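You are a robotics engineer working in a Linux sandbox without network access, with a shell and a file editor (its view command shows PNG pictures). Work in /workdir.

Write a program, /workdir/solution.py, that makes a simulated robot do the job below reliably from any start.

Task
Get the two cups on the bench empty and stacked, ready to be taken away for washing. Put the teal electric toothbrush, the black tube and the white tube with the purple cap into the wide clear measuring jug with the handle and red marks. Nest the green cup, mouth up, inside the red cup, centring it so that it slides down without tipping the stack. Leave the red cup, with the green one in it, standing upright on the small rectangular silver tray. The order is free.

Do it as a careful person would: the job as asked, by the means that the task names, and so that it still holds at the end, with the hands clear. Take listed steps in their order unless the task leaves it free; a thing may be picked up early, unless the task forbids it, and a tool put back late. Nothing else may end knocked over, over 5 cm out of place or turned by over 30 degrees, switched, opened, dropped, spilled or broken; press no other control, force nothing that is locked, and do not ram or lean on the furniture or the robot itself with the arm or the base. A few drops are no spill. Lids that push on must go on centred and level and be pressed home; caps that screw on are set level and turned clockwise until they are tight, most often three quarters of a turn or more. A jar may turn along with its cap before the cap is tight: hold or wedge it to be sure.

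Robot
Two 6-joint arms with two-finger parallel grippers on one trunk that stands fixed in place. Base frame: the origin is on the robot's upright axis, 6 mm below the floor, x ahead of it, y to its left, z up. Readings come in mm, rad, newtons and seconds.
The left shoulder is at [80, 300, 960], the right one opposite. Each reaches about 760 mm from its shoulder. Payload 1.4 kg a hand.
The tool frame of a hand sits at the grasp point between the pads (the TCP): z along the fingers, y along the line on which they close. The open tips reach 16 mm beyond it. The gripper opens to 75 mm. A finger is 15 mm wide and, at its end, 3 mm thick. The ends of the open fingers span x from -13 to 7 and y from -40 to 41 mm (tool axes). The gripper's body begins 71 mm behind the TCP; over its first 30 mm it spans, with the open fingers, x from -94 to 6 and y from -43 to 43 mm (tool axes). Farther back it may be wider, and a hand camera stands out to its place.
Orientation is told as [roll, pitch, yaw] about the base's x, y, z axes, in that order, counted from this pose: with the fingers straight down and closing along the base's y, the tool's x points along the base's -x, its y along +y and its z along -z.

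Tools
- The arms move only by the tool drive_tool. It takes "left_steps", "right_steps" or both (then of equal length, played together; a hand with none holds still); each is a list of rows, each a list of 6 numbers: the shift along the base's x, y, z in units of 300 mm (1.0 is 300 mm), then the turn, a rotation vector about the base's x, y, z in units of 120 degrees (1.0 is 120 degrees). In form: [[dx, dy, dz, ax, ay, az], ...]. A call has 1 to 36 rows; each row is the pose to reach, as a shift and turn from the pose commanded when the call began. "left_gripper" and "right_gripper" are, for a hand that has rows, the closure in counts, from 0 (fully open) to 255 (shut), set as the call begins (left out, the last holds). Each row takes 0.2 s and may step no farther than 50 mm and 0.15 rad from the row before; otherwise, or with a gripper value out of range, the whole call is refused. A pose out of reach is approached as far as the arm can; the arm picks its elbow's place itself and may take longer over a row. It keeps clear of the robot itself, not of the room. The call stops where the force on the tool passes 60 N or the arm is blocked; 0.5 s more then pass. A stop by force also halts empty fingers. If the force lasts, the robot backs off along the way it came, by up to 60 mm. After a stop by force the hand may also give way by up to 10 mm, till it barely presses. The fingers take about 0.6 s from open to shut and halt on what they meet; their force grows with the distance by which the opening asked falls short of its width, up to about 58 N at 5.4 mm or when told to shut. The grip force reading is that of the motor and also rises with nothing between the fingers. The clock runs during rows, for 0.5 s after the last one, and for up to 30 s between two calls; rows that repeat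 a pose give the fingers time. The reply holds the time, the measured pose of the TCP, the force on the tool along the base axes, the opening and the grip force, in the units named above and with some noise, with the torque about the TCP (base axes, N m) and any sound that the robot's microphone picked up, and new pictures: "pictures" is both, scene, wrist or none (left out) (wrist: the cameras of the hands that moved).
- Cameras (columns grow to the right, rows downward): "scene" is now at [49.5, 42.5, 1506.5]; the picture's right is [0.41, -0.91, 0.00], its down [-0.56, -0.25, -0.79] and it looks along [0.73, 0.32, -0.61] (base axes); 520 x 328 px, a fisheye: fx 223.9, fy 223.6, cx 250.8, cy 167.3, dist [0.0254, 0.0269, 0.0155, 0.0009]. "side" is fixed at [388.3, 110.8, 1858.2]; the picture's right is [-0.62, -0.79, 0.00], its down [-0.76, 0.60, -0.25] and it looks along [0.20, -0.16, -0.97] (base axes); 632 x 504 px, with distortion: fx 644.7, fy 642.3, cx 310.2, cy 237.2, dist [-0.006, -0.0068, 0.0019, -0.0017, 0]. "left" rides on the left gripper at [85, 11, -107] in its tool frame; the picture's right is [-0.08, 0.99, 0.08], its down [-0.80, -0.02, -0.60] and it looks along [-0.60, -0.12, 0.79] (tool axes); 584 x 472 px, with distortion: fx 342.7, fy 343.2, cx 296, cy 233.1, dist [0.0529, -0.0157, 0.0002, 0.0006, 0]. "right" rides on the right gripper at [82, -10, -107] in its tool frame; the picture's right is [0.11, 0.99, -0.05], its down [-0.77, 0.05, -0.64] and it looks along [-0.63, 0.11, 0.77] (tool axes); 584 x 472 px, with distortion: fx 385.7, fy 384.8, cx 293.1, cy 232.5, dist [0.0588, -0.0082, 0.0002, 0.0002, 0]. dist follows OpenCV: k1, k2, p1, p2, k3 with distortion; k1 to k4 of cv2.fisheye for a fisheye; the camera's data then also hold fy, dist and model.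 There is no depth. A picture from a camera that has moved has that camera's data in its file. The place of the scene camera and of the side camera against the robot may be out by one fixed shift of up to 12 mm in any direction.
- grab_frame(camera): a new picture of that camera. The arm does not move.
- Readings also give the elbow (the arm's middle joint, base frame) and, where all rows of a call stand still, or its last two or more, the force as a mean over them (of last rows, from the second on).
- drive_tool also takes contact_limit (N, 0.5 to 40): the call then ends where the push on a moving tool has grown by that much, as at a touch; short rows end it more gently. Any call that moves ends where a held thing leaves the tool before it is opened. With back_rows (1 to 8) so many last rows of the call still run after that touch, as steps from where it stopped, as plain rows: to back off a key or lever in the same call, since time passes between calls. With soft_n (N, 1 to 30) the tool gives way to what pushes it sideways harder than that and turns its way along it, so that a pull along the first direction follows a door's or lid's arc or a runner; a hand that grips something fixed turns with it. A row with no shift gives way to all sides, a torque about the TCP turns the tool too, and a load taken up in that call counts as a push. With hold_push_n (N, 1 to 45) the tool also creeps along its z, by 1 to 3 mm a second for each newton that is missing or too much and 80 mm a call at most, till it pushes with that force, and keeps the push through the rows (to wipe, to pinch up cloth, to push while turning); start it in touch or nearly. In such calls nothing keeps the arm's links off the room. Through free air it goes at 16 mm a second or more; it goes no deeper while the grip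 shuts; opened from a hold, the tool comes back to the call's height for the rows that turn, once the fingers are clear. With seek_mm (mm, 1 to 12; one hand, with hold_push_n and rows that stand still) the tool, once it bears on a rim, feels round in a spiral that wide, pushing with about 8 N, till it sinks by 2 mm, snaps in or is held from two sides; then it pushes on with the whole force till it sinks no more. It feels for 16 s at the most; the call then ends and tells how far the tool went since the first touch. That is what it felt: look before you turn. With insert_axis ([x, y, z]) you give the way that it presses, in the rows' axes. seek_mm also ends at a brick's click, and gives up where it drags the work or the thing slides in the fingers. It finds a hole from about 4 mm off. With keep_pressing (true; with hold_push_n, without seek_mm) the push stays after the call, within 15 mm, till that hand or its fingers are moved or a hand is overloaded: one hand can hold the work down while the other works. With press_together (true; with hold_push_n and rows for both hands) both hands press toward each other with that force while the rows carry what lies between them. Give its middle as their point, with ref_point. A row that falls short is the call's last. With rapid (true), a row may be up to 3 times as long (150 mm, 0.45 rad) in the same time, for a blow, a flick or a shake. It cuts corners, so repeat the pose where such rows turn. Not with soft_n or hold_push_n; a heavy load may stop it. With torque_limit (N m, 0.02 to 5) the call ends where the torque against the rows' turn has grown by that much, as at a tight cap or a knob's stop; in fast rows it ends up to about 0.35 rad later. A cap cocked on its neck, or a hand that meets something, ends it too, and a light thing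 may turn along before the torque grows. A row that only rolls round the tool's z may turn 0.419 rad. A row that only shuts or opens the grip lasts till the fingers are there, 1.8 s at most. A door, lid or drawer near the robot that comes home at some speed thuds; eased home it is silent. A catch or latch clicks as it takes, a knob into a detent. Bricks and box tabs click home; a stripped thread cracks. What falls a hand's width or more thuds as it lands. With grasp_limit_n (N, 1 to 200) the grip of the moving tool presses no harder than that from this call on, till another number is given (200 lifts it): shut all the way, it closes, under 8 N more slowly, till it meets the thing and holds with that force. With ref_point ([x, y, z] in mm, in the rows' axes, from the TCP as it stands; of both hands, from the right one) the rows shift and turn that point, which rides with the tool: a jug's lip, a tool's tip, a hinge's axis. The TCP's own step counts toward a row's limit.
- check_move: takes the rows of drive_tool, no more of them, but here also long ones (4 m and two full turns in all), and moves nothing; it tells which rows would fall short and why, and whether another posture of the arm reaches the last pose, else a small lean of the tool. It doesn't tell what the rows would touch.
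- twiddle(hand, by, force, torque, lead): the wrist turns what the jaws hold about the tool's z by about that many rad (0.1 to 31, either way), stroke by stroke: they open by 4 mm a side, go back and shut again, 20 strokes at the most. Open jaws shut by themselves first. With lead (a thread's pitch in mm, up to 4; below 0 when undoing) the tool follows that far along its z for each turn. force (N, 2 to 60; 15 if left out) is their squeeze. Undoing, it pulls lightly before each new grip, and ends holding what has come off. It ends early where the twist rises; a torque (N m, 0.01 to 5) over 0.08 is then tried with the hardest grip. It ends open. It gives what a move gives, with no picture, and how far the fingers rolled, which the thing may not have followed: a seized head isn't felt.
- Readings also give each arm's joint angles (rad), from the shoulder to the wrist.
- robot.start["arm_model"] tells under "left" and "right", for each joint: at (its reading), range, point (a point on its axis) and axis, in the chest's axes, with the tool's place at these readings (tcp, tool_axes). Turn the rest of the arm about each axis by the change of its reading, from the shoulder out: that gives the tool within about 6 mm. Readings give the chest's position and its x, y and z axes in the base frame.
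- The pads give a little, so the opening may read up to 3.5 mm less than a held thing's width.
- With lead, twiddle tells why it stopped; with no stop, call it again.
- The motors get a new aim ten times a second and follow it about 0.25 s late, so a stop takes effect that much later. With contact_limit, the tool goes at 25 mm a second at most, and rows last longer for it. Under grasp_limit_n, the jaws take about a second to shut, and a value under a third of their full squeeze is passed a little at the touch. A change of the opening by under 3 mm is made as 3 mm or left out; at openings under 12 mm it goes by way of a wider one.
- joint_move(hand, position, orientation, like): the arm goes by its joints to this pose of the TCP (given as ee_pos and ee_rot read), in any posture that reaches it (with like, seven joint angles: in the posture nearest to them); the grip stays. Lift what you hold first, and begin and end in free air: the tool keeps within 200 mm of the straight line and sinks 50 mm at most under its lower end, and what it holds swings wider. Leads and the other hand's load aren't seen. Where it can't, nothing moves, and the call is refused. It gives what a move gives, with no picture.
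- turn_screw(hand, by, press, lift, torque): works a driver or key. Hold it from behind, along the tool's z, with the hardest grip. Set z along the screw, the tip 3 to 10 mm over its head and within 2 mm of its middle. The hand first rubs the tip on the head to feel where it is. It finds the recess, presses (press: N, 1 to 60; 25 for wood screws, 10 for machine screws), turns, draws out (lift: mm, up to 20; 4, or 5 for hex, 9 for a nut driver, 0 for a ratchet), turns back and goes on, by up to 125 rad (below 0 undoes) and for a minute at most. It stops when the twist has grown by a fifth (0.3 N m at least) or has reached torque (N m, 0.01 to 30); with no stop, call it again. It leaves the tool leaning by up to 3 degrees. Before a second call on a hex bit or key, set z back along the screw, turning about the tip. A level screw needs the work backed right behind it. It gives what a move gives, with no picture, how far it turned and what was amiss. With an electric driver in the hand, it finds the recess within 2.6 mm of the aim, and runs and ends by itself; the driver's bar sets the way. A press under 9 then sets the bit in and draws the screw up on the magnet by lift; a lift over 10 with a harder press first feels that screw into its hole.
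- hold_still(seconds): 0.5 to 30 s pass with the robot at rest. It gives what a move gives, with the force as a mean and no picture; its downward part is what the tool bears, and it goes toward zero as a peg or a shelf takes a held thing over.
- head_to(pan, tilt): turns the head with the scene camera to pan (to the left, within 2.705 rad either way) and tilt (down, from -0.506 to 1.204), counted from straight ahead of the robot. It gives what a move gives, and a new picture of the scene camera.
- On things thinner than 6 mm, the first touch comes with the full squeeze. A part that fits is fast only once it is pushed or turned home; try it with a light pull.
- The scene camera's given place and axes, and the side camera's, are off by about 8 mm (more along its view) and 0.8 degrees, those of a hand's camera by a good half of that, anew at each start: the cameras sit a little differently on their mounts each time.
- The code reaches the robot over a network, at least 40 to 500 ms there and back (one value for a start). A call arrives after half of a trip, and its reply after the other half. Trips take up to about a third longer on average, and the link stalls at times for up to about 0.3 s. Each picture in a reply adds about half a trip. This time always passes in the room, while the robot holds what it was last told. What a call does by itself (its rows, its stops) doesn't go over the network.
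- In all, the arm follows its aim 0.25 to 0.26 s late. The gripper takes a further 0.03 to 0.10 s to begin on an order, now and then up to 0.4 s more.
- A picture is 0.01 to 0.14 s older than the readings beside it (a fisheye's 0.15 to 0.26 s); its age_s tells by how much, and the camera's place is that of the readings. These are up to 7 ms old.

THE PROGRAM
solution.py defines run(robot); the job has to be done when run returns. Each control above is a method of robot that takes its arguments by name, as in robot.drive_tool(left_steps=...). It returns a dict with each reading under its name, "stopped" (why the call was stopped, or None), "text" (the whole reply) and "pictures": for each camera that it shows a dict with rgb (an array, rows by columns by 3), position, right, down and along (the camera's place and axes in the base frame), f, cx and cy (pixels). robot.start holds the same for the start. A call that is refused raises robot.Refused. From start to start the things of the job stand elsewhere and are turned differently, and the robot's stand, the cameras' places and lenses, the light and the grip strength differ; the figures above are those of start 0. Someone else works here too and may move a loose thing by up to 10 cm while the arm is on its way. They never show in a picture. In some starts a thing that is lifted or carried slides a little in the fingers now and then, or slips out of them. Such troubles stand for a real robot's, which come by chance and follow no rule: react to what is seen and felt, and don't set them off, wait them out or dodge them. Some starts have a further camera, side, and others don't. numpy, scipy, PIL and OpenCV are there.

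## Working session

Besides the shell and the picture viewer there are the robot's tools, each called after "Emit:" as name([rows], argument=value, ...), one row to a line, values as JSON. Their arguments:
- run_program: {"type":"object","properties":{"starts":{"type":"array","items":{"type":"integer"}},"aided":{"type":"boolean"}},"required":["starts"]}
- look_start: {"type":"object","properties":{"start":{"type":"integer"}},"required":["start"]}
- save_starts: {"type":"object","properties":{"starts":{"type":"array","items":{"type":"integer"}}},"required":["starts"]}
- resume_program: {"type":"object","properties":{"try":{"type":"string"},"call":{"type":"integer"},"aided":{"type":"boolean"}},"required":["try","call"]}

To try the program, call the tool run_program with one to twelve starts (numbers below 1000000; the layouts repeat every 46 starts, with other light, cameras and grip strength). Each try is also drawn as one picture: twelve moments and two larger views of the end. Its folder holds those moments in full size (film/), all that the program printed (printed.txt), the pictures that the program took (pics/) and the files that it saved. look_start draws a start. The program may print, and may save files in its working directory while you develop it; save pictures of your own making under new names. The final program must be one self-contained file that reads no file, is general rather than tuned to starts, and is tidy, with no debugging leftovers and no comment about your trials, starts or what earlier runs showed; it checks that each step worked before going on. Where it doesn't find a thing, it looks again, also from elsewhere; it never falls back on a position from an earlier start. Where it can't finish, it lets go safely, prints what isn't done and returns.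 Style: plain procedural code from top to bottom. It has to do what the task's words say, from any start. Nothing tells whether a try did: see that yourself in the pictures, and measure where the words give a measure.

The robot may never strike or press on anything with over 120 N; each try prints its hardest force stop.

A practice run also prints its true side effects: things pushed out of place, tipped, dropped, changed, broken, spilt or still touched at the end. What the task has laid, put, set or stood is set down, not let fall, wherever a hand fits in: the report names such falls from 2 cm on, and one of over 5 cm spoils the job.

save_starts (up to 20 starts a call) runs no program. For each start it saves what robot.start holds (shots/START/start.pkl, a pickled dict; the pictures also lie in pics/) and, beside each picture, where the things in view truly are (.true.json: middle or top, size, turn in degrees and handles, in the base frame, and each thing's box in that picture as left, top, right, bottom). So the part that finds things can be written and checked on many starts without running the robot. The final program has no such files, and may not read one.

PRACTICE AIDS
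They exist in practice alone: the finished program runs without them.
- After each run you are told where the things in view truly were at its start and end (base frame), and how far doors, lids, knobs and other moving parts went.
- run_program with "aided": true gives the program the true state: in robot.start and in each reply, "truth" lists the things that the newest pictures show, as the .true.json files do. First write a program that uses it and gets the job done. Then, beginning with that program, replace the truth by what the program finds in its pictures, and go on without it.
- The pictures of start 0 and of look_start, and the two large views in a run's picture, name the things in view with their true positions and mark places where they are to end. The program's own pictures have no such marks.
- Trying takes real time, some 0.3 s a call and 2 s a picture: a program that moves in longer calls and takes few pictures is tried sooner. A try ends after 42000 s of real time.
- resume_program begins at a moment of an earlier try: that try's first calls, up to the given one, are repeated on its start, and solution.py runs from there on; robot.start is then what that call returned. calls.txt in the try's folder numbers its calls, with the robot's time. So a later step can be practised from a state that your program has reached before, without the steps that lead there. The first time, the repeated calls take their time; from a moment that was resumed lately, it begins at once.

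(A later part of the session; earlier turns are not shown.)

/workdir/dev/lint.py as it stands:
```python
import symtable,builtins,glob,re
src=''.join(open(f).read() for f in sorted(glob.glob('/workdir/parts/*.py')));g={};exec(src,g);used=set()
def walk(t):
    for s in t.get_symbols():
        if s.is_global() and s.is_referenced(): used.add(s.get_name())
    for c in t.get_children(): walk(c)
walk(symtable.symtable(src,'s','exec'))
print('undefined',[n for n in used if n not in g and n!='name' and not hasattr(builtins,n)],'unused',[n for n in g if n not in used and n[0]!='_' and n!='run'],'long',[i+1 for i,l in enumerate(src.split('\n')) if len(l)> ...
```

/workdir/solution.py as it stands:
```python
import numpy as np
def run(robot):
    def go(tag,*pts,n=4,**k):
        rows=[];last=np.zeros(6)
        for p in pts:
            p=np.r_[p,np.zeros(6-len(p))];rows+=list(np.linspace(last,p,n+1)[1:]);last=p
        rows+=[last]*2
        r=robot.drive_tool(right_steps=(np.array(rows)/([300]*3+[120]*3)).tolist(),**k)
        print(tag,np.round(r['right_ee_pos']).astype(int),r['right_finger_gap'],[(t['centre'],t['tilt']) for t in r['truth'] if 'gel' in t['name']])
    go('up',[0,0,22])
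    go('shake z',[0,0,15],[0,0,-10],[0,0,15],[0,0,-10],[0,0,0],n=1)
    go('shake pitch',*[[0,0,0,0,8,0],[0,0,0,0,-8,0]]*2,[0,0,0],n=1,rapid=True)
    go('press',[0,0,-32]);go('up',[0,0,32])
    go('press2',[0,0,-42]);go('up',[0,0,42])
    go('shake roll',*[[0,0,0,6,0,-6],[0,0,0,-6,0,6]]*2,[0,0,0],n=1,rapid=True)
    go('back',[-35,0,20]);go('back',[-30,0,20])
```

Emit:
resume_program(try="034_start59", call=97, aided=true)

```text
start 59: the program ran to its end; ended at 356 s after 10 calls; force stops 0; side effects: none; picture: runs/035_start59/film.png
truly, at the start (base frame, mm): electric toothbrush middle [569.0, -48.0, 936.0], turned 75.0 degrees; measuring jug middle [585.0, -326.0, 900.0], turned -91.0 degrees; face wash tube middle [703.0, -123.0, 927.0], turned 82.0 degrees; hair gel tube middle [516.0, -137.0, 890.0], turned 89.0 degrees; rinse mug middle [569.0, -48.0, 870.0], turned 75.0 degrees; red cup middle [703.0, -123.0, 875.0], turned 82.0 degrees; jewellery tray middle [578.0, 141.0, 835.0], turned -35.0 degrees; gold bangle middle [623.0, 325.0, 832.0], turned 86.0 degrees; silver locket middle [629.0, 405.0, 833.0], turned 86.0 degrees; wide middle drawer middle [600.0, -180.0, 724.0], slid to 0.0 (shut 0.0, open 240.0); polish drawer middle [638.0, 321.0, 705.0], slid to 0.0 (shut 0.0, open 240.0); lipstick cap middle [696.0, -352.0, 879.0], turned -112.0 degrees; lipstick middle [696.0, -352.0, 861.0], turned -112.0 degrees; toothbrush head middle [576.0, -50.0, 1032.0], turned to 0.0 degrees (shut 0.0, open 360.0); wax tin middle [785.0, -217.0, 860.0], turned -103.0 degrees; brush drawer middle [638.0, 321.0, 555.0], slid to 0.0 (shut 0.0, open 240.0)
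truly, at the end (base frame, mm): electric toothbrush middle [569.0, -48.0, 936.0], turned 75.0 degrees; measuring jug middle [589.0, -329.0, 900.0], turned -97.0 degrees; face wash tube middle [703.0, -123.0, 927.0], turned 82.0 degrees; hair gel tube middle [604.0, -312.0, 894.0], turned 85.0 degrees; rinse mug middle [569.0, -48.0, 870.0], turned 75.0 degrees; red cup middle [703.0, -123.0, 875.0], turned 82.0 degrees; jewellery tray middle [578.0, 141.0, 835.0], turned -35.0 degrees; lipstick cap middle [696.0, -352.0, 879.0], turned -112.0 degrees; lipstick middle [696.0, -352.0, 861.0], turned -112.0 degrees; toothbrush head middle [576.0, -50.0, 1032.0], turned to 0.0 degrees (shut 0.0, open 360.0); wax tin middle [785.0, -217.0, 860.0], turned -103.0 degrees; red nail tips middle [805.0, -357.0, 841.0], turned -71.0 degrees; wide middle drawer middle [600.0, -180.0, 724.0], slid to 0.0 (shut 0.0, open 240.0); plum nail tips middle [750.0, -527.0, 841.0], turned -94.0 degrees; nail polish cap middle [724.0, -615.0, 882.0], turned -94.0 degrees; nail polish middle [724.0, -615.0, 849.0], turned -94.0 degrees
truly, parts that move: wide middle drawer slides from 0 (shut) to 240 (open) mm: 0 at the start, 0 to 0 on the way, 0 at the end; polish drawer slides from 0 (shut) to 240 (open) mm: 0 at the start, 0 to 0 on the way, 0 at the end; toothbrush head turns from 0 (shut) to 360 (open) degrees: 0 at the start, 0 to 0 on the way, 0 at the end; brush drawer slides from 0 (shut) to 240 (open) mm: 0 at the start, 0 to 0 on the way, 0 at the end; wax heat dial turns from 0 (shut) to 140 (open) degrees: 0 at the start, 0 to 0 on the way, 0 at the end
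up [ 608 -314  950] 53.7 [([600.0, -316.0, 907.0], 1)]
shake z [ 608 -314  950] 53.7 [([599.0, -315.0, 907.0], 2)]
shake pitch [ 608 -314  956] 53.7 [([601.0, -316.0, 913.0], 1)]
press [ 611 -315  936] 53.7 [([604.0, -316.0, 894.0], 1)]
up [ 608 -314  952] 53.7 [([600.0, -316.0, 909.0], 1)]
press2 [ 620 -315  935] 53.7 [([609.0, -315.0, 895.0], 4)]
up [ 608 -315  950] 53.7 [([605.0, -313.0, 894.0], 0)]
shake roll [ 608 -313  951] 53.7 [([605.0, -312.0, 894.0], 0)]
back [ 579 -313  974] 53.7 [([604.0, -312.0, 894.0], 0)]
back [ 549 -312  995] 53.7 [([604.0, -312.0, 894.0], 0)]
```

```bash
cd /workdir && ls -la parts dev && wc -l parts/* && cat dev/build.sh && ls | head -50
```

```text
dev:
total 204
drwxr-xr-x 2 agent agent 4096 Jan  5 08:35 .
drwxr-xr-x 9 agent agent 4096 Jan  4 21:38 ..
-rw-r--r-- 1 agent agent 1572 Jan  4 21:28 al2.py
-rw-r--r-- 1 agent agent 3275 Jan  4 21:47 ard.py
-rw-r--r-- 1 agent agent 4299 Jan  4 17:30 ba.py
-rw-r--r-- 1 agent agent 1254 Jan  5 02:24 bench.py
-rw-r--r-- 1 agent agent  514 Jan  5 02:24 bench.sh
-rwxr-xr-x 1 agent agent  287 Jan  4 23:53 build.sh
-rw-r--r-- 1 agent agent 3241 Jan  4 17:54 cal0.py
-rw-r--r-- 1 agent agent 1631 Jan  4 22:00 cal_eval.py
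-rw-r--r-- 1 agent agent 2479 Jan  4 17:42 design.py
-rw-r--r-- 1 agent agent 1020 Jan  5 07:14 edge.py
-rw-r--r-- 1 agent agent  685 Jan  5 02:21 endcups.py
-rw-r--r-- 1 agent agent 2480 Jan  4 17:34 errfit.py
-rw-r--r-- 1 agent agent 2006 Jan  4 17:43 explore2.py
-rw-r--r-- 1 agent agent  945 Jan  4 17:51 explore_base.py
-rw-r--r-- 1 agent agent 1876 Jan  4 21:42 fingers.py
-rw-r--r-- 1 agent agent 1216 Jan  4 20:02 fric.py
-rw-r--r-- 1 agent agent 2028 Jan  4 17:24 geo.py
-rw-r--r-- 1 agent agent  854 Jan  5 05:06 helderr.py
-rw-r--r-- 1 agent agent 1411 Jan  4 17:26 kin.py
-rw-r--r-- 1 agent agent 1953 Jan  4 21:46 lin.py
-rw-r--r-- 1 agent agent  558 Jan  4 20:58 lint.py
-rw-r--r-- 1 agent agent  919 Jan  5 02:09 mkcache.py
-rw-r--r-- 1 agent agent  802 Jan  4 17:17 mont.py
-rw-r--r-- 1 agent agent  893 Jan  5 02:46 mover.py
-rw-r--r-- 1 agent agent  586 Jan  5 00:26 moves.py
-rw-r--r-- 1 agent agent 4620 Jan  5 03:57 off.py
-rw-r--r-- 1 agent agent 1874 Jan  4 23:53 plan_test.py
-rw-r--r-- 1 agent agent  580 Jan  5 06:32 raw.py
-rw-r--r-- 1 agent agent  929 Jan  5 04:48 recal.py
-rw-r--r-- 1 agent agent 1433 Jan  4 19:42 replay.py
-rw-r--r-- 1 agent agent  901 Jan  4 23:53 route_test.py
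-rw-r--r-- 1 agent agent  444 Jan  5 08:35 sag.py
-rw-r--r-- 1 agent agent 1619 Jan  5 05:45 satfit.py
-rw-r--r-- 1 agent agent 3083 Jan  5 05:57 satfit2.py
-rw-r--r-- 1 agent agent 1012 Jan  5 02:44 scores.py
-rw-r--r-- 1 agent agent  461 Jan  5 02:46 scores2.py
-rw-r--r-- 1 agent agent 2201 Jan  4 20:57 shape2.py
-rw-r--r-- 1 agent agent  529 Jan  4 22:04 show.py
-rw-r--r-- 1 agent agent 1549 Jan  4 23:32 slides.py
-rw-r--r-- 1 agent agent 1031 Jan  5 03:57 stopat.py
-rw-r--r-- 1 agent agent  368 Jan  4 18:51 sub.py
-rw-r--r-- 1 agent agent 1097 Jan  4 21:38 surveys.py
-rw-r--r-- 1 agent agent  832 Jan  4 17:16 tab.py
-rw-r--r-- 1 agent agent  726 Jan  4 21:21 tr.py
-rw-r--r-- 1 agent agent 5033 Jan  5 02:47 wrap.py
-rw-r--r-- 1 agent agent  707 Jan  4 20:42 zoom.py

parts:
total 104
drwxr-xr-x 2 agent agent  4096 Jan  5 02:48 .
drwxr-xr-x 9 agent agent  4096 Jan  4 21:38 ..
-rw-r--r-- 1 agent agent 12870 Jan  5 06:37 1_head.py
-rw-r--r-- 1 agent agent  4637 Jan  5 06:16 2_shapes.py
-rw-r--r-- 1 agent agent  9154 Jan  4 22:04 3_pictures.py
-rw-r--r-- 1 agent agent 11825 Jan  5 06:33 4_find.py
-rw-r--r-- 1 agent agent 18195 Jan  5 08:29 5_plan.py
-rw-r--r-- 1 agent agent  6251 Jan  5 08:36 6_move.py
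-rw-r--r-- 1 agent agent 17581 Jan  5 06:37 7_act.py
  269 parts/1_head.py
   99 parts/2_shapes.py
  182 parts/3_pictures.py
  223 parts/4_find.py
  348 parts/5_plan.py
  134 parts/6_move.py
  401 parts/7_act.py
 1656 total
#!/bin/bash
# build.sh [final | "python config: _DROP={WHITE:(15,250)};_ONLY=CONTENTS"]
cd /workdir; cat parts/*.py > solution.py; [ "$1" = final ] || sed "s/^#CONFIG/$1/" dev/wrap.py >> solution.py; python3 -c "exec(open('solution.py').read())" && wc -l solution.py
python3 dev/lint.py
cache
dev
parts
pics
runs
shots
solution.py
start0
```

```bash
cd /workdir && cat parts/7_act*
```

```text
# ---------------------------------------------------------------- keeping track of the things

def snap(robot, hand):
    return make_view(hand, robot.grab_frame(camera=hand)["pictures"][hand])


def look(robot, hands=HANDS):
    return [situate(develop(snap(robot, hand))) for hand in hands]


def upright(name, pose):
    """The upright pose with the same middle."""
    foot = on_axis(pose, height(name) / 2) - height(name) / 2 * UP
    return shift(foot) @ turn("z", np.arctan2(pose[1, 0], pose[0, 0]))


def fit_resting(name, starts, views, slide):
    """Fit a thing that is not held. It is taken to stand upright unless leaning fits clearly better."""
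    rise = green_rise(views) if name == GREEN and RED not in unsure else None
    if rise is not None:
        return poses[RED] @ shift((FLOOR[RED] + rise) * UP), 1.0
    pose, score = best_fit(name, starts, views, resting_freedom(name, slide, 0 if name in CLEAR else slide))
    if score and name not in CLEAR and tilt(pose) < 15:
        plumb, plumb_score = best_fit(name, [upright(name, pose), upright(name, starts[0])], views,
                                      resting_freedom(name, slide))
        if plumb_score > 0.85 * score:
            pose, score = plumb, plumb_score
    return pose, score * (1.4 if score and container_at(name, pose) == JUG else 1)  # the jug's wall dims the colours


def locate(name, views, area):
    """Seek a thing all over an area: standing or, unless it is plainly found so, leaning or lying."""
    z = room["bench"] + (5 if name in (BRUSH, BLACK) else 0)
    starts = search(name, views, standing(name, z), area) + ([poses[name]] if name in poses else [])
    pose, score = fit_resting(name, starts, views, 6)
    for attitudes in [leaning(z + 8)] * (name in CONTENTS) + [lying(name)] * (name not in CLEAR):
        if score < SURE[name] + 0.15:
            starts = [start @ turn("z", spin) for start in search(name, views, attitudes, area, 3)
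                      for spin in ((0, 1, 2) if name in TUBES else (0,))]
            pose, score = max((pose, score), fit_resting(name, starts, views, 8), key=lambda result: result[1])
    if score > SURE[name]:
        if name in poses and distance(pose, poses[name]) > 10:
            unsure.update(other for other in loose() if other in poses and container_at(other, poses[other]) == name)
        elif name in poses:
            false_alarms[name] += 1
        poses[name] = pose
        unsure.discard(name)
        if name == JUG:
            poses[HANDLE] = find_handle(views)


def survey(robot):
    """Calibrate the arms from a round of pictures by each, and find the bench and the things in them."""
    views = []
    for hand, arm in arms.items():
        own = []
        for named in SURVEY:
            swing(robot, hand, [posture(hand, named)])
            own.append(snap(robot, hand))
        swing(robot, hand, [posture(hand, HOME)])
        arm["gains"] = white_balance(own)
        views += [develop(view) for view in own]
        arm["camera_offset"] = find_camera_offset(own)
        arm["mount"] = camera_mount(own[0])
    if calibrate(views) < LEAST_MEETING:
        raise Trouble("the arms can't be calibrated")
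    views = [situate(view) for view in views]
    starts = [start for z in BENCH_HEIGHTS for start in search(RED, views[::2], standing(RED, z), SEARCH_AREA, 1)]
    pose, score = best_fit(RED, starts, views, resting_freedom(RED, 10, rise=10))
    if score < SURE[RED]:
        raise Trouble(f"the {RED} can't be found")
    room["bench"] = pose[2, 3]
    for name in THINGS:
        locate(name, views, SEARCH_AREA)
    room["feet"] = np.concatenate([apply(poses[name], ring(name, 0, 8))[:, :2] for name in others(HANDLE)])
    room["front"] = room["feet"][:, 0].min()


def watch(robot, hand, name, pose, coming=(), eyes=()):
    """Bring one arm to view after view of a thing at this pose, out of the way of the other arm's coming postures."""
    corners = [arms[OTHER[hand]]["joints"], *coming]
    other_joints = np.concatenate([np.linspace(a, b, 6) for a, b in zip(corners, corners[1:] + corners[-1:])])
    routes = (route(hand, joints) for joints in viewpoints(hand, name, pose, other_joints, eyes))
    for postures in itertools.islice((postures for postures in routes if postures is not None), 2):
        swing(robot, hand, postures)
        yield look(robot, [hand])[0]


def look_round(robot, name):
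    """Views of the place where a thing was last seen, from several sides, by the hands that are free."""
    views = []
    for hand in HANDS:
        if not arms[hand]["held"] and name in poses:
            views += watch(robot, hand, name, poses[name], eyes=[view["pose"][:3, 3] for view in views])
    return views


def look_everywhere(robot):
    """Views of the whole bench by the hands that are free, from higher up each time."""
    views = []
    for hand, named in itertools.product(HANDS, SURVEY):
        joints = posture(hand, np.add(named, np.array([-8, 0, 12, 0, -2, 0]) * min(troubles.total() + 1, 5)))
        postures = None if arms[hand]["held"] or joint_room(joints) < 0.03 else route(hand, joints)
        if postures is not None:
            swing(robot, hand, postures)
            views += look(robot, [hand])
    return views


def surroundings(name):
    return np.repeat(poses[name][:2, 3], 2) + [-160, 160, -160, 160]


def find_again(robot, name):
    """Look for a thing round where it was, and then everywhere."""
    views = []
    if name in poses:
        views = look(robot) + look_round(robot, name)
        check_things(views)
        area = surroundings(name)
        for other in THINGS:
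            if other in unsure:
                locate(other, views, area)
    if name in unsure:
        locate(name, views + look_everywhere(robot), SEARCH_AREA)
    if name in unsure:
        troubles[name] += 2
        raise Trouble(f"the {name} can't be found")


def shown_length(name, views):
    """How much of a thing's outline these views show."""
    found = [measure_outline(name, poses[name], view, cover(view, name), 0) for view in views]
    return sum(one[4] for one in found if one)


def loose():
    """The things that are neither held nor given up."""
    return [name for name in THINGS if troubles[name] < PATIENCE and all(arm["held"] != name for arm in arms.values())]


def check_things(views, wanted=()):
    """Mark the things that are not where they were. The wanted ones must show, and their poses are refitted."""
    for name in loose():
        if name not in unsure and (name in wanted or shown_length(name, views) > 300):
            pose, score = fit_resting(name, [poses[name]], views, 2.5)
            if name in wanted and name in CLEAR:  # chance edges can make it seem to be still there
                starts = search(name, views, standing(name, room["bench"]), surroundings(name))
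                rival, rival_score = fit_resting(name, starts, views, 6)
                if rival_score > score + 0.12 or rival_score > score + 0.04 and distance(rival, pose) > 20:
                    pose, score = rival, rival_score
            moved = distance(pose, poses[name]) > (18 if name == JUG else 12)
            if moved or score < SURE[name] * 0.85 ** (min(false_alarms[name], 3) + (name not in wanted)):
                unsure.add(name)
            elif name in wanted:
                if name == JUG:
                    poses[HANDLE] = pose @ np.linalg.inv(poses[JUG]) @ poses[HANDLE]
                poses[name] = pose


def confirm(views, wanted=()):
    check_things(views, wanted)
    missing = [name for name in loose() if name in unsure]
    if missing:
        raise Trouble("not seen where expected: " + ", ".join(missing))


# ---------------------------------------------------------------- the job

def arrive(robot, hand, tools, name, pose):
    """Bring a hand to the first of these tool poses, and take pictures of a thing at this pose with both hands."""
    postures = joints_for(hand, np.array(tools))
    eye = (tools[0] @ arms[hand]["mount"])[:3, 3]
    watched = watch(robot, OTHER[hand], name, pose, [*postures, postures[0]], [eye])
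    before = next(watched, None)
    if before is None:
        raise Trouble(f"the {OTHER[hand]} arm finds no place to watch from")
    confirm([before])
    travel(robot, hand, postures[0])
    return look(robot) + list(watched)


def pick_up(robot, name, plan):
    """Take hold of a thing and lift it clear."""
    hand, hold, width = plan["hand"], plan["hold"], plan["width"]
    arm = arms[hand]
    planned = poses[name] @ hold
    set_fingers(robot, hand, opening(width, GRASP_SPARE))
    tools = [standoff(name, planned), planned, lifted(hand, name, poses[name]) @ hold]
    confirm(arrive(robot, hand, tools, name, poses[name]), [name])
    glide(robot, hand, standoff(name, poses[name] @ hold, 0.55))
    settle(robot, hand, 2)
    confirm(look(robot), [name])
    glide(robot, hand, poses[name] @ hold, 10)
    if not settle(robot, hand):
        unsure.add(name)
        raise Trouble(f"the {hand} hand can't get at the {name}")
    set_fingers(robot, hand, 0, GRIP_FORCE[name])
    if not max(width - 25, EMPTY_GAP) < arm["gap"] < width + 15:
        unsure.add(name)
        raise Trouble(f"the fingers missed the {name}")
    arm.update(held=name, hold=np.linalg.inv(poses[name]) @ tool_now(hand), stop=plan["stop"], lead=LEAD + LOAD_LEAD,
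               taken=tool_now(hand), raised=lifted(hand, name, poses[name]) @ hold)
    false_alarms.clear()
    glide(robot, hand, arm["raised"])
    settle(robot, hand, 5)
    check_hold(hand, look(robot), 0.05)


def check_hold(hand, views, margin):
    """Refit how the held thing sits in the hand, if that betters the score by the margin. Tells whether it does."""
    arm = arms[hand]
    name, tool = arm["held"], tool_now(hand)
    old_score = fit(name, poses[name], views, np.zeros((1, 6)))[1]
    slips = [(0, 0)] if old_score > SURE[name] + 0.2 else itertools.product((0, -0.12, 0.12, -0.25, 0.25), (0, 10))
    starts = [shift(-sunk * UP) @ tool @ turn("y", angle) @ np.linalg.inv(arm["hold"]) for angle, sunk in slips]
    pose, score = best_fit(name, starts, views, held_freedom(poses[name], tool))
    hold = np.linalg.inv(pose) @ tool
    if score < max(SURE[name], old_score + margin) or on_axis(hold, 14)[2] > height(name) + 3:
        return False
    poses[name], arm["hold"] = pose, hold
    return True


def let_go(robot, hand):
    unload(hand)
    draw_back(robot, hand)


def put_back(robot, hand):
    """Return the held thing to where it was taken from."""
    arm = arms[hand]
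    travel(robot, hand, joints_for(hand, arm["raised"]))
    settle(robot, hand)
    glide(robot, hand, arm["taken"], 8)
    unsure.add(arm["held"])
    let_go(robot, hand)


def choose_target(robot, hand):
    """Where to let go of the held thing: at its planned stop or its place, or else at any free spot."""
    arm = arms[hand]
    name = arm["held"]
    for targets in (arm["stop"], goals(name), stops_at(name, shift(free_spots(name)))):
        if targets and len(targets[0]):
            cost, target = best_place(name, hand, arm["hold"], arm["gap"], *targets)
            if np.isfinite(cost):
                return target
    put_back(robot, hand)
    raise Trouble(f"the {name} can't be set down as it is held")


def lower(robot, hand, target):
    """Line the held thing up over its target, and lower it there in stages, checking that it goes in."""
    arm = arms[hand]
    name = arm["held"]
    hover, seat = lifted(hand, name, target), container_at(name, target)
    travel(robot, hand, joints_for(hand, hover @ arm["hold"]))
    for pose, tolerance in ((shift(-8 * UP) @ hover, 1.2), (nudged(hover, step_between(hover, target) * 0.4), 2),
                            (shift(6 * UP) @ target, 2)):
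        for _ in range(2):
            glide(robot, hand, pose @ arm["hold"])
            free = settle(robot, hand, tolerance)
            views = look(robot)
            slid = check_hold(hand, views, 0.1)
            check_things(views)
            if not free or distance(poses[name], pose) > 15 or seat in unsure:
                glide(robot, hand, lifted(hand, name, poses[name]) @ arm["hold"] if container_at(name, poses[name])
                      else hover @ arm["hold"])
                raise Trouble(f"the {name} doesn't go in")
            if not slid:
                break
    glide(robot, hand, shift((0 if name in FALLS and seat else -2) * UP) @ target @ arm["hold"], 5)


def ease_in(robot, hand, target):
    """Loosen the fingers so that the green cup slides home. Where it sticks, take it again and twist it a little."""
    arm = arms[hand]
    width = arm["gap"]
    for _ in range(4):
        set_fingers(robot, hand, opening(width, RELEASE_SPARE))
        if not green_sticks(look(robot)):
            break
        glide(robot, hand, shift(3 * UP) @ target @ arm["hold"])
        settle(robot, hand)
        set_fingers(robot, hand, 0, GRIP_FORCE[GREEN])
        if arm["gap"] > width + 2:  # the fingers have caught the red rim too
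            target = shift(3 * UP) @ target
            continue
        twisted = target @ turn("z", np.radians([-15, 15]))
        twisted = twisted[joint_room(joints_for(hand, twisted @ arm["hold"])).argmax()]
        for pose in (shift(20 * UP) @ target, shift(20 * UP) @ twisted, twisted):
            settle(robot, hand, 2)
            glide(robot, hand, pose @ arm["hold"], 8)
        target = twisted


def put_down(robot, hand):
    """Carry the held thing over its place, look at both anew, set it down and check that it stays."""
    arm = arms[hand]
    name = arm["held"]
    planned = choose_target(robot, hand)
    seat, hover = container_at(name, planned), lifted(hand, name, planned)
    views = arrive(robot, hand, [hover @ arm["hold"], planned @ arm["hold"]], name, shift(-50 * UP) @ hover)
    check_hold(hand, views, -0.02)
    confirm(views, [seat] + [other for other in CONTENTS if seat == JUG and is_done(other)])
    target = choose_target(robot, hand)
    if distance(planned, target) < 60:
        lower(robot, hand, target)
        if seat == RED:
            ease_in(robot, hand, target)
        let_go(robot, hand)
        check_things(look(robot), [name, RED] if seat == RED else [name])


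def attempt(name, step, *arguments):
    """Try a step, and count a failure against the named thing. Tells whether it worked."""
    try:
        step(*arguments)
    except Trouble as trouble:
        troubles[name] += 1
        print("Trouble:", trouble)
        return False
    return True


def can_be_done(name):
    """Whether a thing and its seat are still in play; the cups have to be empty, and the red one in place first."""
    if name in CUPS and any(other in poses and container_at(other, poses[other]) == name for other in SEATS):
        return False
    return max(troubles[name], troubles[SEATS[name]]) < PATIENCE and (name != GREEN or is_done(RED))


def next_step(robot):
    """Do the next step of the job. Tells whether there was one."""
    for hand, arm in arms.items():
        if not arm["held"] and arm["gap"] < FULL_GAP - 3:
            attempt(hand, draw_back, robot, hand)
    for name in loose():
        if name in unsure:
            attempt(name, find_again, robot, name)
            return True
    for hand, arm in arms.items():
        if arm["held"]:
            attempt(arm["held"], put_down if can_be_done(arm["held"]) else put_back, robot, hand)
            return troubles[arm["held"]] < 2 * PATIENCE
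    for name in SEATS:
        if can_be_done(name) and not is_done(name):
            plan = plan_move(name)
            if np.isfinite(plan["cost"]):
                troubles[name] += 0.5  # so that nothing is carried to and fro for ever
                attempt(name, pick_up, robot, name, plan)
                return True
    return False


def inspect(robot):
    """Look at the jug and the cups from several sides, and mark what isn't where it should be."""
    for group in ((JUG, *CONTENTS), (RED, GREEN, TRAY)):
        check_things(look_round(robot, group[0]), group)


def begin(robot):
    """Lift both hands well above the bench, and survey it."""
    for named, hand in itertools.product((RAISED, HOME), HANDS):
        swing(robot, hand, [posture(hand, named)])
    survey(robot)


def finish(robot):
    """Inspect the work, and take both hands clear. Each gets two turns, since one may be in the other's way."""
    for _ in range(3):
        inspected = attempt("bench", inspect, robot)
        for hand in (*HANDS, *HANDS):
            postures = route(hand, posture(hand, HOME))
            if postures is not None:
                attempt(hand, swing, robot, hand, postures)
        if inspected:
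            break


def run(robot):
    for record in (poses, troubles, false_alarms, room):
        record.clear()
    unsure.update(THINGS)
    for hand in HANDS:
        arms[hand] = {"way": np.zeros(6), "push": np.zeros(6), "lead": LEAD, "held": None}
        set_errors(hand, np.zeros(len(ERROR_SPREAD)))
    read(robot.start)
    for hand, arm in arms.items():
        arm.update(goal=arm["joints"], aim=forward(hand, arm["joints"]))

    while "bench" not in room and troubles["bench"] < 3:
        attempt("bench", begin, robot)
    while "bench" in room and next_step(robot):
        while next_step(robot):
            pass
        finish(robot)

    undone = [f"the {name} in the {seat}" for name, seat in SEATS.items() if name in unsure or not is_done(name)]
    print("Not done: " + ", ".join(undone) if undone else "Done.")
```

```bash
cd /workdir && cat parts/6_move.py parts/2_shapes.py
```

```text
# ---------------------------------------------------------------- moving

def read(reply):
    for hand, arm in arms.items():
        told = shift(reply[f"{hand}_ee_pos"])
        told[:3, :3] = Rotation.from_euler("xyz", reply[f"{hand}_ee_rot"]).as_matrix() * [-1, 1, -1]
        arm["joints"], arm["gap"] = inverse(hand, told), reply[f"{hand}_finger_gap"]
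        if arm["held"]:
            poses[arm["held"]] = tool_now(hand) @ np.linalg.inv(arm["hold"])


def unload(hand):
    """Note that a hand's thing has left it, and now rests on what was below it."""
    name = arms[hand]["held"]
    arms[hand].update(held=None, lead=LEAD)
    poses[name][2, 3] = room["bench"]
    seat = container_at(name, poses[name])
    if seat:
        poses[name][2, 3] = poses[seat][2, 3] + FLOOR[seat]


def drive(robot, hand, path, **options):
    """Send an arm through these joint readings, one to a row, and check that it got through with its load."""
    arm = arms[hand]
    for first in range(0, len(path), 36):
        rows, began = [], arm["aim"]
        for joints in path[first:first + 36]:
            for state in ("way", "push"):
                arm[state] = np.clip(arm[state] + (joints - arm["goal"]) / 0.003, -1, 1)
            lead = ((1 - arm["push"]) * arm["lead"][0] + (1 + arm["push"]) * arm["lead"][1]) / 2
            arm["goal"], arm["aim"] = joints, forward(hand, joints + lead)
            step = step_between(began, arm["aim"])
            rows.append(np.r_[step[3:] / 300, np.degrees(step[:3]) / 120].tolist())
        try:
            reply = robot.drive_tool(**{f"{hand}_steps": rows}, **options)
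        except robot.Refused as refusal:
            arm.update(goal=arm["joints"], aim=began)
            raise Trouble(f"the {hand} arm: {refusal}") from refusal
        read(reply)
        stopped = reply["stopped"] or ("out of reach" if "out of reach" in reply["text"] else "")
        if stopped:
            arm.update(goal=arm["joints"], aim=forward(hand, arm["joints"]))
        for holder in HANDS:
            name = arms[holder]["held"]
            if name and (arms[holder]["gap"] < EMPTY_GAP or "left the tool" in stopped):
                unload(holder)
                unsure.add(name)
                raise Trouble(f"the {name} slipped out of the fingers")
        if stopped:
            raise Trouble(f"the {hand} arm: {stopped}")


def eased(start, end, speed):
    """Shares of the way between two postures, one to a row, with a soft start and end; speed is in mm a row."""
    count = 3 + int(1.6 * norm((end - start) * JOINT_LEVER) / speed)
    return (1 - np.cos(np.linspace(0, np.pi, count)[1:, None])) / 2


def swing(robot, hand, postures):
    """Go by the joints through these postures, which lie in free air."""
    arm = arms[hand]
    corners = [arm["goal"], *postures]
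    speed = 24 if arm["held"] else 27
    path = [start + (end - start) * eased(start, end, speed) for start, end in zip(corners, corners[1:])]
    drive(robot, hand, [*np.concatenate(path), corners[-1], corners[-1]])
    miss = step_between(forward(hand, arm["goal"]), forward(hand, arm["joints"]))
    if norm(miss[3:]) > 9 and not arm["held"]:  # a stop has left the robot's command elsewhere than reckoned
        arm["aim"] = nudged(arm["aim"], 0.8 * miss)
        drive(robot, hand, [arm["goal"]] * 3)


def travel(robot, hand, goal):
    """Go to a posture round whatever is in the way."""
    postures = route(hand, goal)
    if postures is None:
        raise Trouble(f"the {hand} arm finds no free way")
    swing(robot, hand, postures)


def settle(robot, hand, tolerance=1.2):
    """Correct the command until the soft joints have got to their goal. Tells whether they are free to get there."""
    arm = arms[hand]
    point, lead = np.linalg.inv(arm["hold"]) if arm["held"] else np.eye(4), arm["lead"]
    for tries in range(8):
        wanted, reached = forward(hand, arm["goal"]), forward(hand, arm["joints"])
        off, sags = distance(wanted @ point, reached @ point), reached[2, 3] < wanted[2, 3] - 3
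        if off < tolerance + 0.2 * tries or off > (50 if sags else 20) or tries == 7:
            break
        miss = np.clip(arm["goal"] - arm["joints"], -0.01 * (1 + sags), 0.01 * (1 + sags))
        arm["lead"] = arm["lead"] + 0.6 * miss * [ramp(-arm["push"], -2, 1), ramp(arm["push"], -2, 1)]
        arm["push"] = np.where(np.abs(miss) * JOINT_LEVER > 0.7, np.sign(miss), arm["push"] / 2)
        drive(robot, hand, [arm["goal"]] * 3)
    if off > 7 and not sags:
        arm["lead"] = 0.7 * lead + 0.3 * LEAD
    return off <= 7


def straight_path(hand, tool, speed=14):
    start = tool_at(hand, arms[hand]["goal"])
    shares = eased(arms[hand]["goal"], joints_for(hand, tool), speed)
    return joints_for(hand, np.array([nudged(start, step) for step in shares * step_between(start, tool)]))


def glide(robot, hand, tool, speed=14):
    """Take the tool to this pose along a straight line."""
    path = straight_path(hand, tool, speed)
    if joint_room(path).min() < -0.02:
        raise Trouble(f"the {hand} arm can't reach")
    drive(robot, hand, [*path, path[-1], path[-1]])


def set_fingers(robot, hand, gap, force=200):
    if abs(gap - arms[hand]["gap"]) > 2:
        counts = round(255 * (1 - gap / FULL_GAP))
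        drive(robot, hand, [arms[hand]["goal"]] * 7, grasp_limit_n=force, **{f"{hand}_gripper": counts})


def draw_back(robot, hand):
    """Loosen a hand's fingers, take it out of the tight place where it worked, and open it wide."""
    arm = arms[hand]
    set_fingers(robot, hand, opening(arm["gap"], RELEASE_SPARE))
    tool = tool_now(hand)
    paths = [straight_path(hand, shift(up * UP) @ tool @ shift(-back * UP))
             for back, up in ((60, 0), (55, 20), (40, 40), (20, 55), (0, 60), (30, 0))]
    paths = [path for path in paths if joint_room(path[2:]).min() > -0.02]
    if paths:
        gaps = [arm_clearance(hand, path, arms[OTHER[hand]]["joints"]) for path in paths]
        drive(robot, hand, paths[np.argmin([np.exp(-gap / 5).mean() for gap in gaps])])
    points, radii = hand_balls(FULL_GAP)
    if clearance(apply(tool_now(hand), points), radii, poses) < 6:
        travel(robot, hand, posture(hand, HOME))
    set_fingers(robot, hand, FULL_GAP)


# ---------------------------------------------------------------- shapes

def height(name):
    return SECTIONS[name][-1][0]


def half_axes(name, z):
    heights, lengths, widths, _ = zip(*SECTIONS[name])
    return np.interp(z, heights, lengths), np.interp(z, heights, widths)


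def colour_at(name, z):
    """Index into COLOURS, or -1 for clear and shiny things."""
    colour = [section[3] for section in SECTIONS[name][:-1] if section[0] <= max(z, SECTIONS[name][0][0])][-1]
    return COLOURS.index(colour) if colour else -1


def ring(name, z, count=48):
    """Points round a thing's cross-section."""
    length, width = half_axes(name, z)
    angle = np.arange(count) * 2 * np.pi / count
    x, y = np.cos(angle), np.sin(angle)
    squareness = (np.abs(x) ** 16 + np.abs(y) ** 16) ** (1 / 16) if name == TRAY else 1
    return np.c_[length * x / squareness, width * y / squareness, np.full(count, z)]


def lowest(name, pose):
    """The height of a thing's lowest point at this pose, or at each of several."""
    return apply(pose, np.concatenate([ring(name, section[0], 16) for section in SECTIONS[name]]))[..., 2].min(-1)


def build_edges(name):
    """The edges of a thing's mesh: middle, vector, normals of the two faces, colour, and whether it always shows."""
    heights = [section[0] for section in SECTIONS[name]]
    levels = np.unique(np.concatenate([np.linspace(a, b, 2 + int((b - a) / 6)) for a, b in zip(heights, heights[1:])]))
    rings = [ring(name, z) for z in levels]
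    grid = np.array([rings[0] * [0, 0, 1]] + rings + [rings[-1] * [0, 0, 1]])
    ahead = np.roll(grid, -1, 1)
    faces = unit(np.cross(ahead[1:] - grid[:-1], grid[1:] - ahead[:-1]))
    upright = (grid[1:-2], grid[2:-1], faces[1:-1], np.roll(faces, 1, 1)[1:-1])
    level = (grid[1:-1], ahead[1:-1], faces[:-1], faces[1:])
    start, end, face, other = (np.concatenate(pair).reshape(-1, 3) for pair in zip(upright, level))
    middle = (start + end) / 2
    return {"middle": middle, "vector": end - start, "face": face, "other": other,
            "colour": np.array([colour_at(name, z) for z in middle[:, 2]]),
            "always": middle[:, 2] == {JUG: heights[0], TRAY: heights[-1]}.get(name, -1)}


EDGES = {name: build_edges(name) for name in SECTIONS}


def outline(name, pose, eye):
    """A thing's outline as seen from the eye: points, outward normals, tangents and colours."""
    edges = EDGES[name]
    sight = edges["middle"] - (eye - pose[:3, 3]) @ pose[:3, :3]
    shown = edges["always"] | ((sight * edges["face"]).sum(1) * (sight * edges["other"]).sum(1) < 0)
    normals = unit(np.cross(sight[shown], edges["vector"][shown]))
    normals *= np.sign((normals * (edges["face"] + edges["other"])[shown]).sum(1))[:, None]
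    return (apply(pose, edges["middle"][shown]), normals @ pose[:3, :3].T,
            edges["vector"][shown] @ pose[:3, :3].T, edges["colour"][shown])


def box(xs, ys, zs):
    return np.array(list(itertools.product(xs, ys, zs)), float)


def hand_pieces(gap):
    """Convex pieces in the tool frame: the fingers, the plate, the motors, the camera's stalk and the camera."""
    fingers = [np.array([(x, side * (gap / 2 + y), z) for x, z, thick in piece for y in (0, thick)])
               for piece in FINGER for side in (1, -1)]
    return fingers + [box((-94, 6), (-44, 44), (-85, -66)), box((-85, -17), (-31, 31), (-195, -85)),
                      box((-17, 70), (-10, 10), (-124, -112)), box((60, 91), (-22, 22), (-131, -101))]


def arm_pieces(hand, joints, gap):
    """Convex pieces of the whole arm in the base frame."""
    points, tool = chain(hand, true_joints(hand, joints))
    ball = 45 * unit(box((-1, 0, 1), (-1, 0, 1), (-1, 0, 1)))
    return [apply(tool, piece) for piece in hand_pieces(gap)] + [np.r_[a + ball, b + ball]
                                                                 for a, b in zip(points, points[1:])]


def gap_to(name, pose, points):
    """Distance from points to a thing's material, below zero within it."""
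    x, y, z = np.moveaxis((points - pose[:3, 3]) @ pose[:3, :3], -1, 0)
    length, width = half_axes(name, z)
    if name == TRAY:
        side = np.maximum(np.abs(x) - length, np.abs(y) - width)
    elif name == HANDLE:
        side, z = np.maximum(np.abs(x + 18) - 24, np.abs(y) - 12), z - 15
    else:
        side = np.hypot(np.maximum(np.abs(x) - (length - width), 0), y) - width
    ends = np.maximum(z - height(name), -z)
    gap = np.where((side > 0) & (ends > 0), np.hypot(side, ends), np.maximum(side, ends))
    if name in FLOOR:
        gap = np.maximum(gap, np.minimum(-side - WALL[name], z - FLOOR[name]))
    return gap
```

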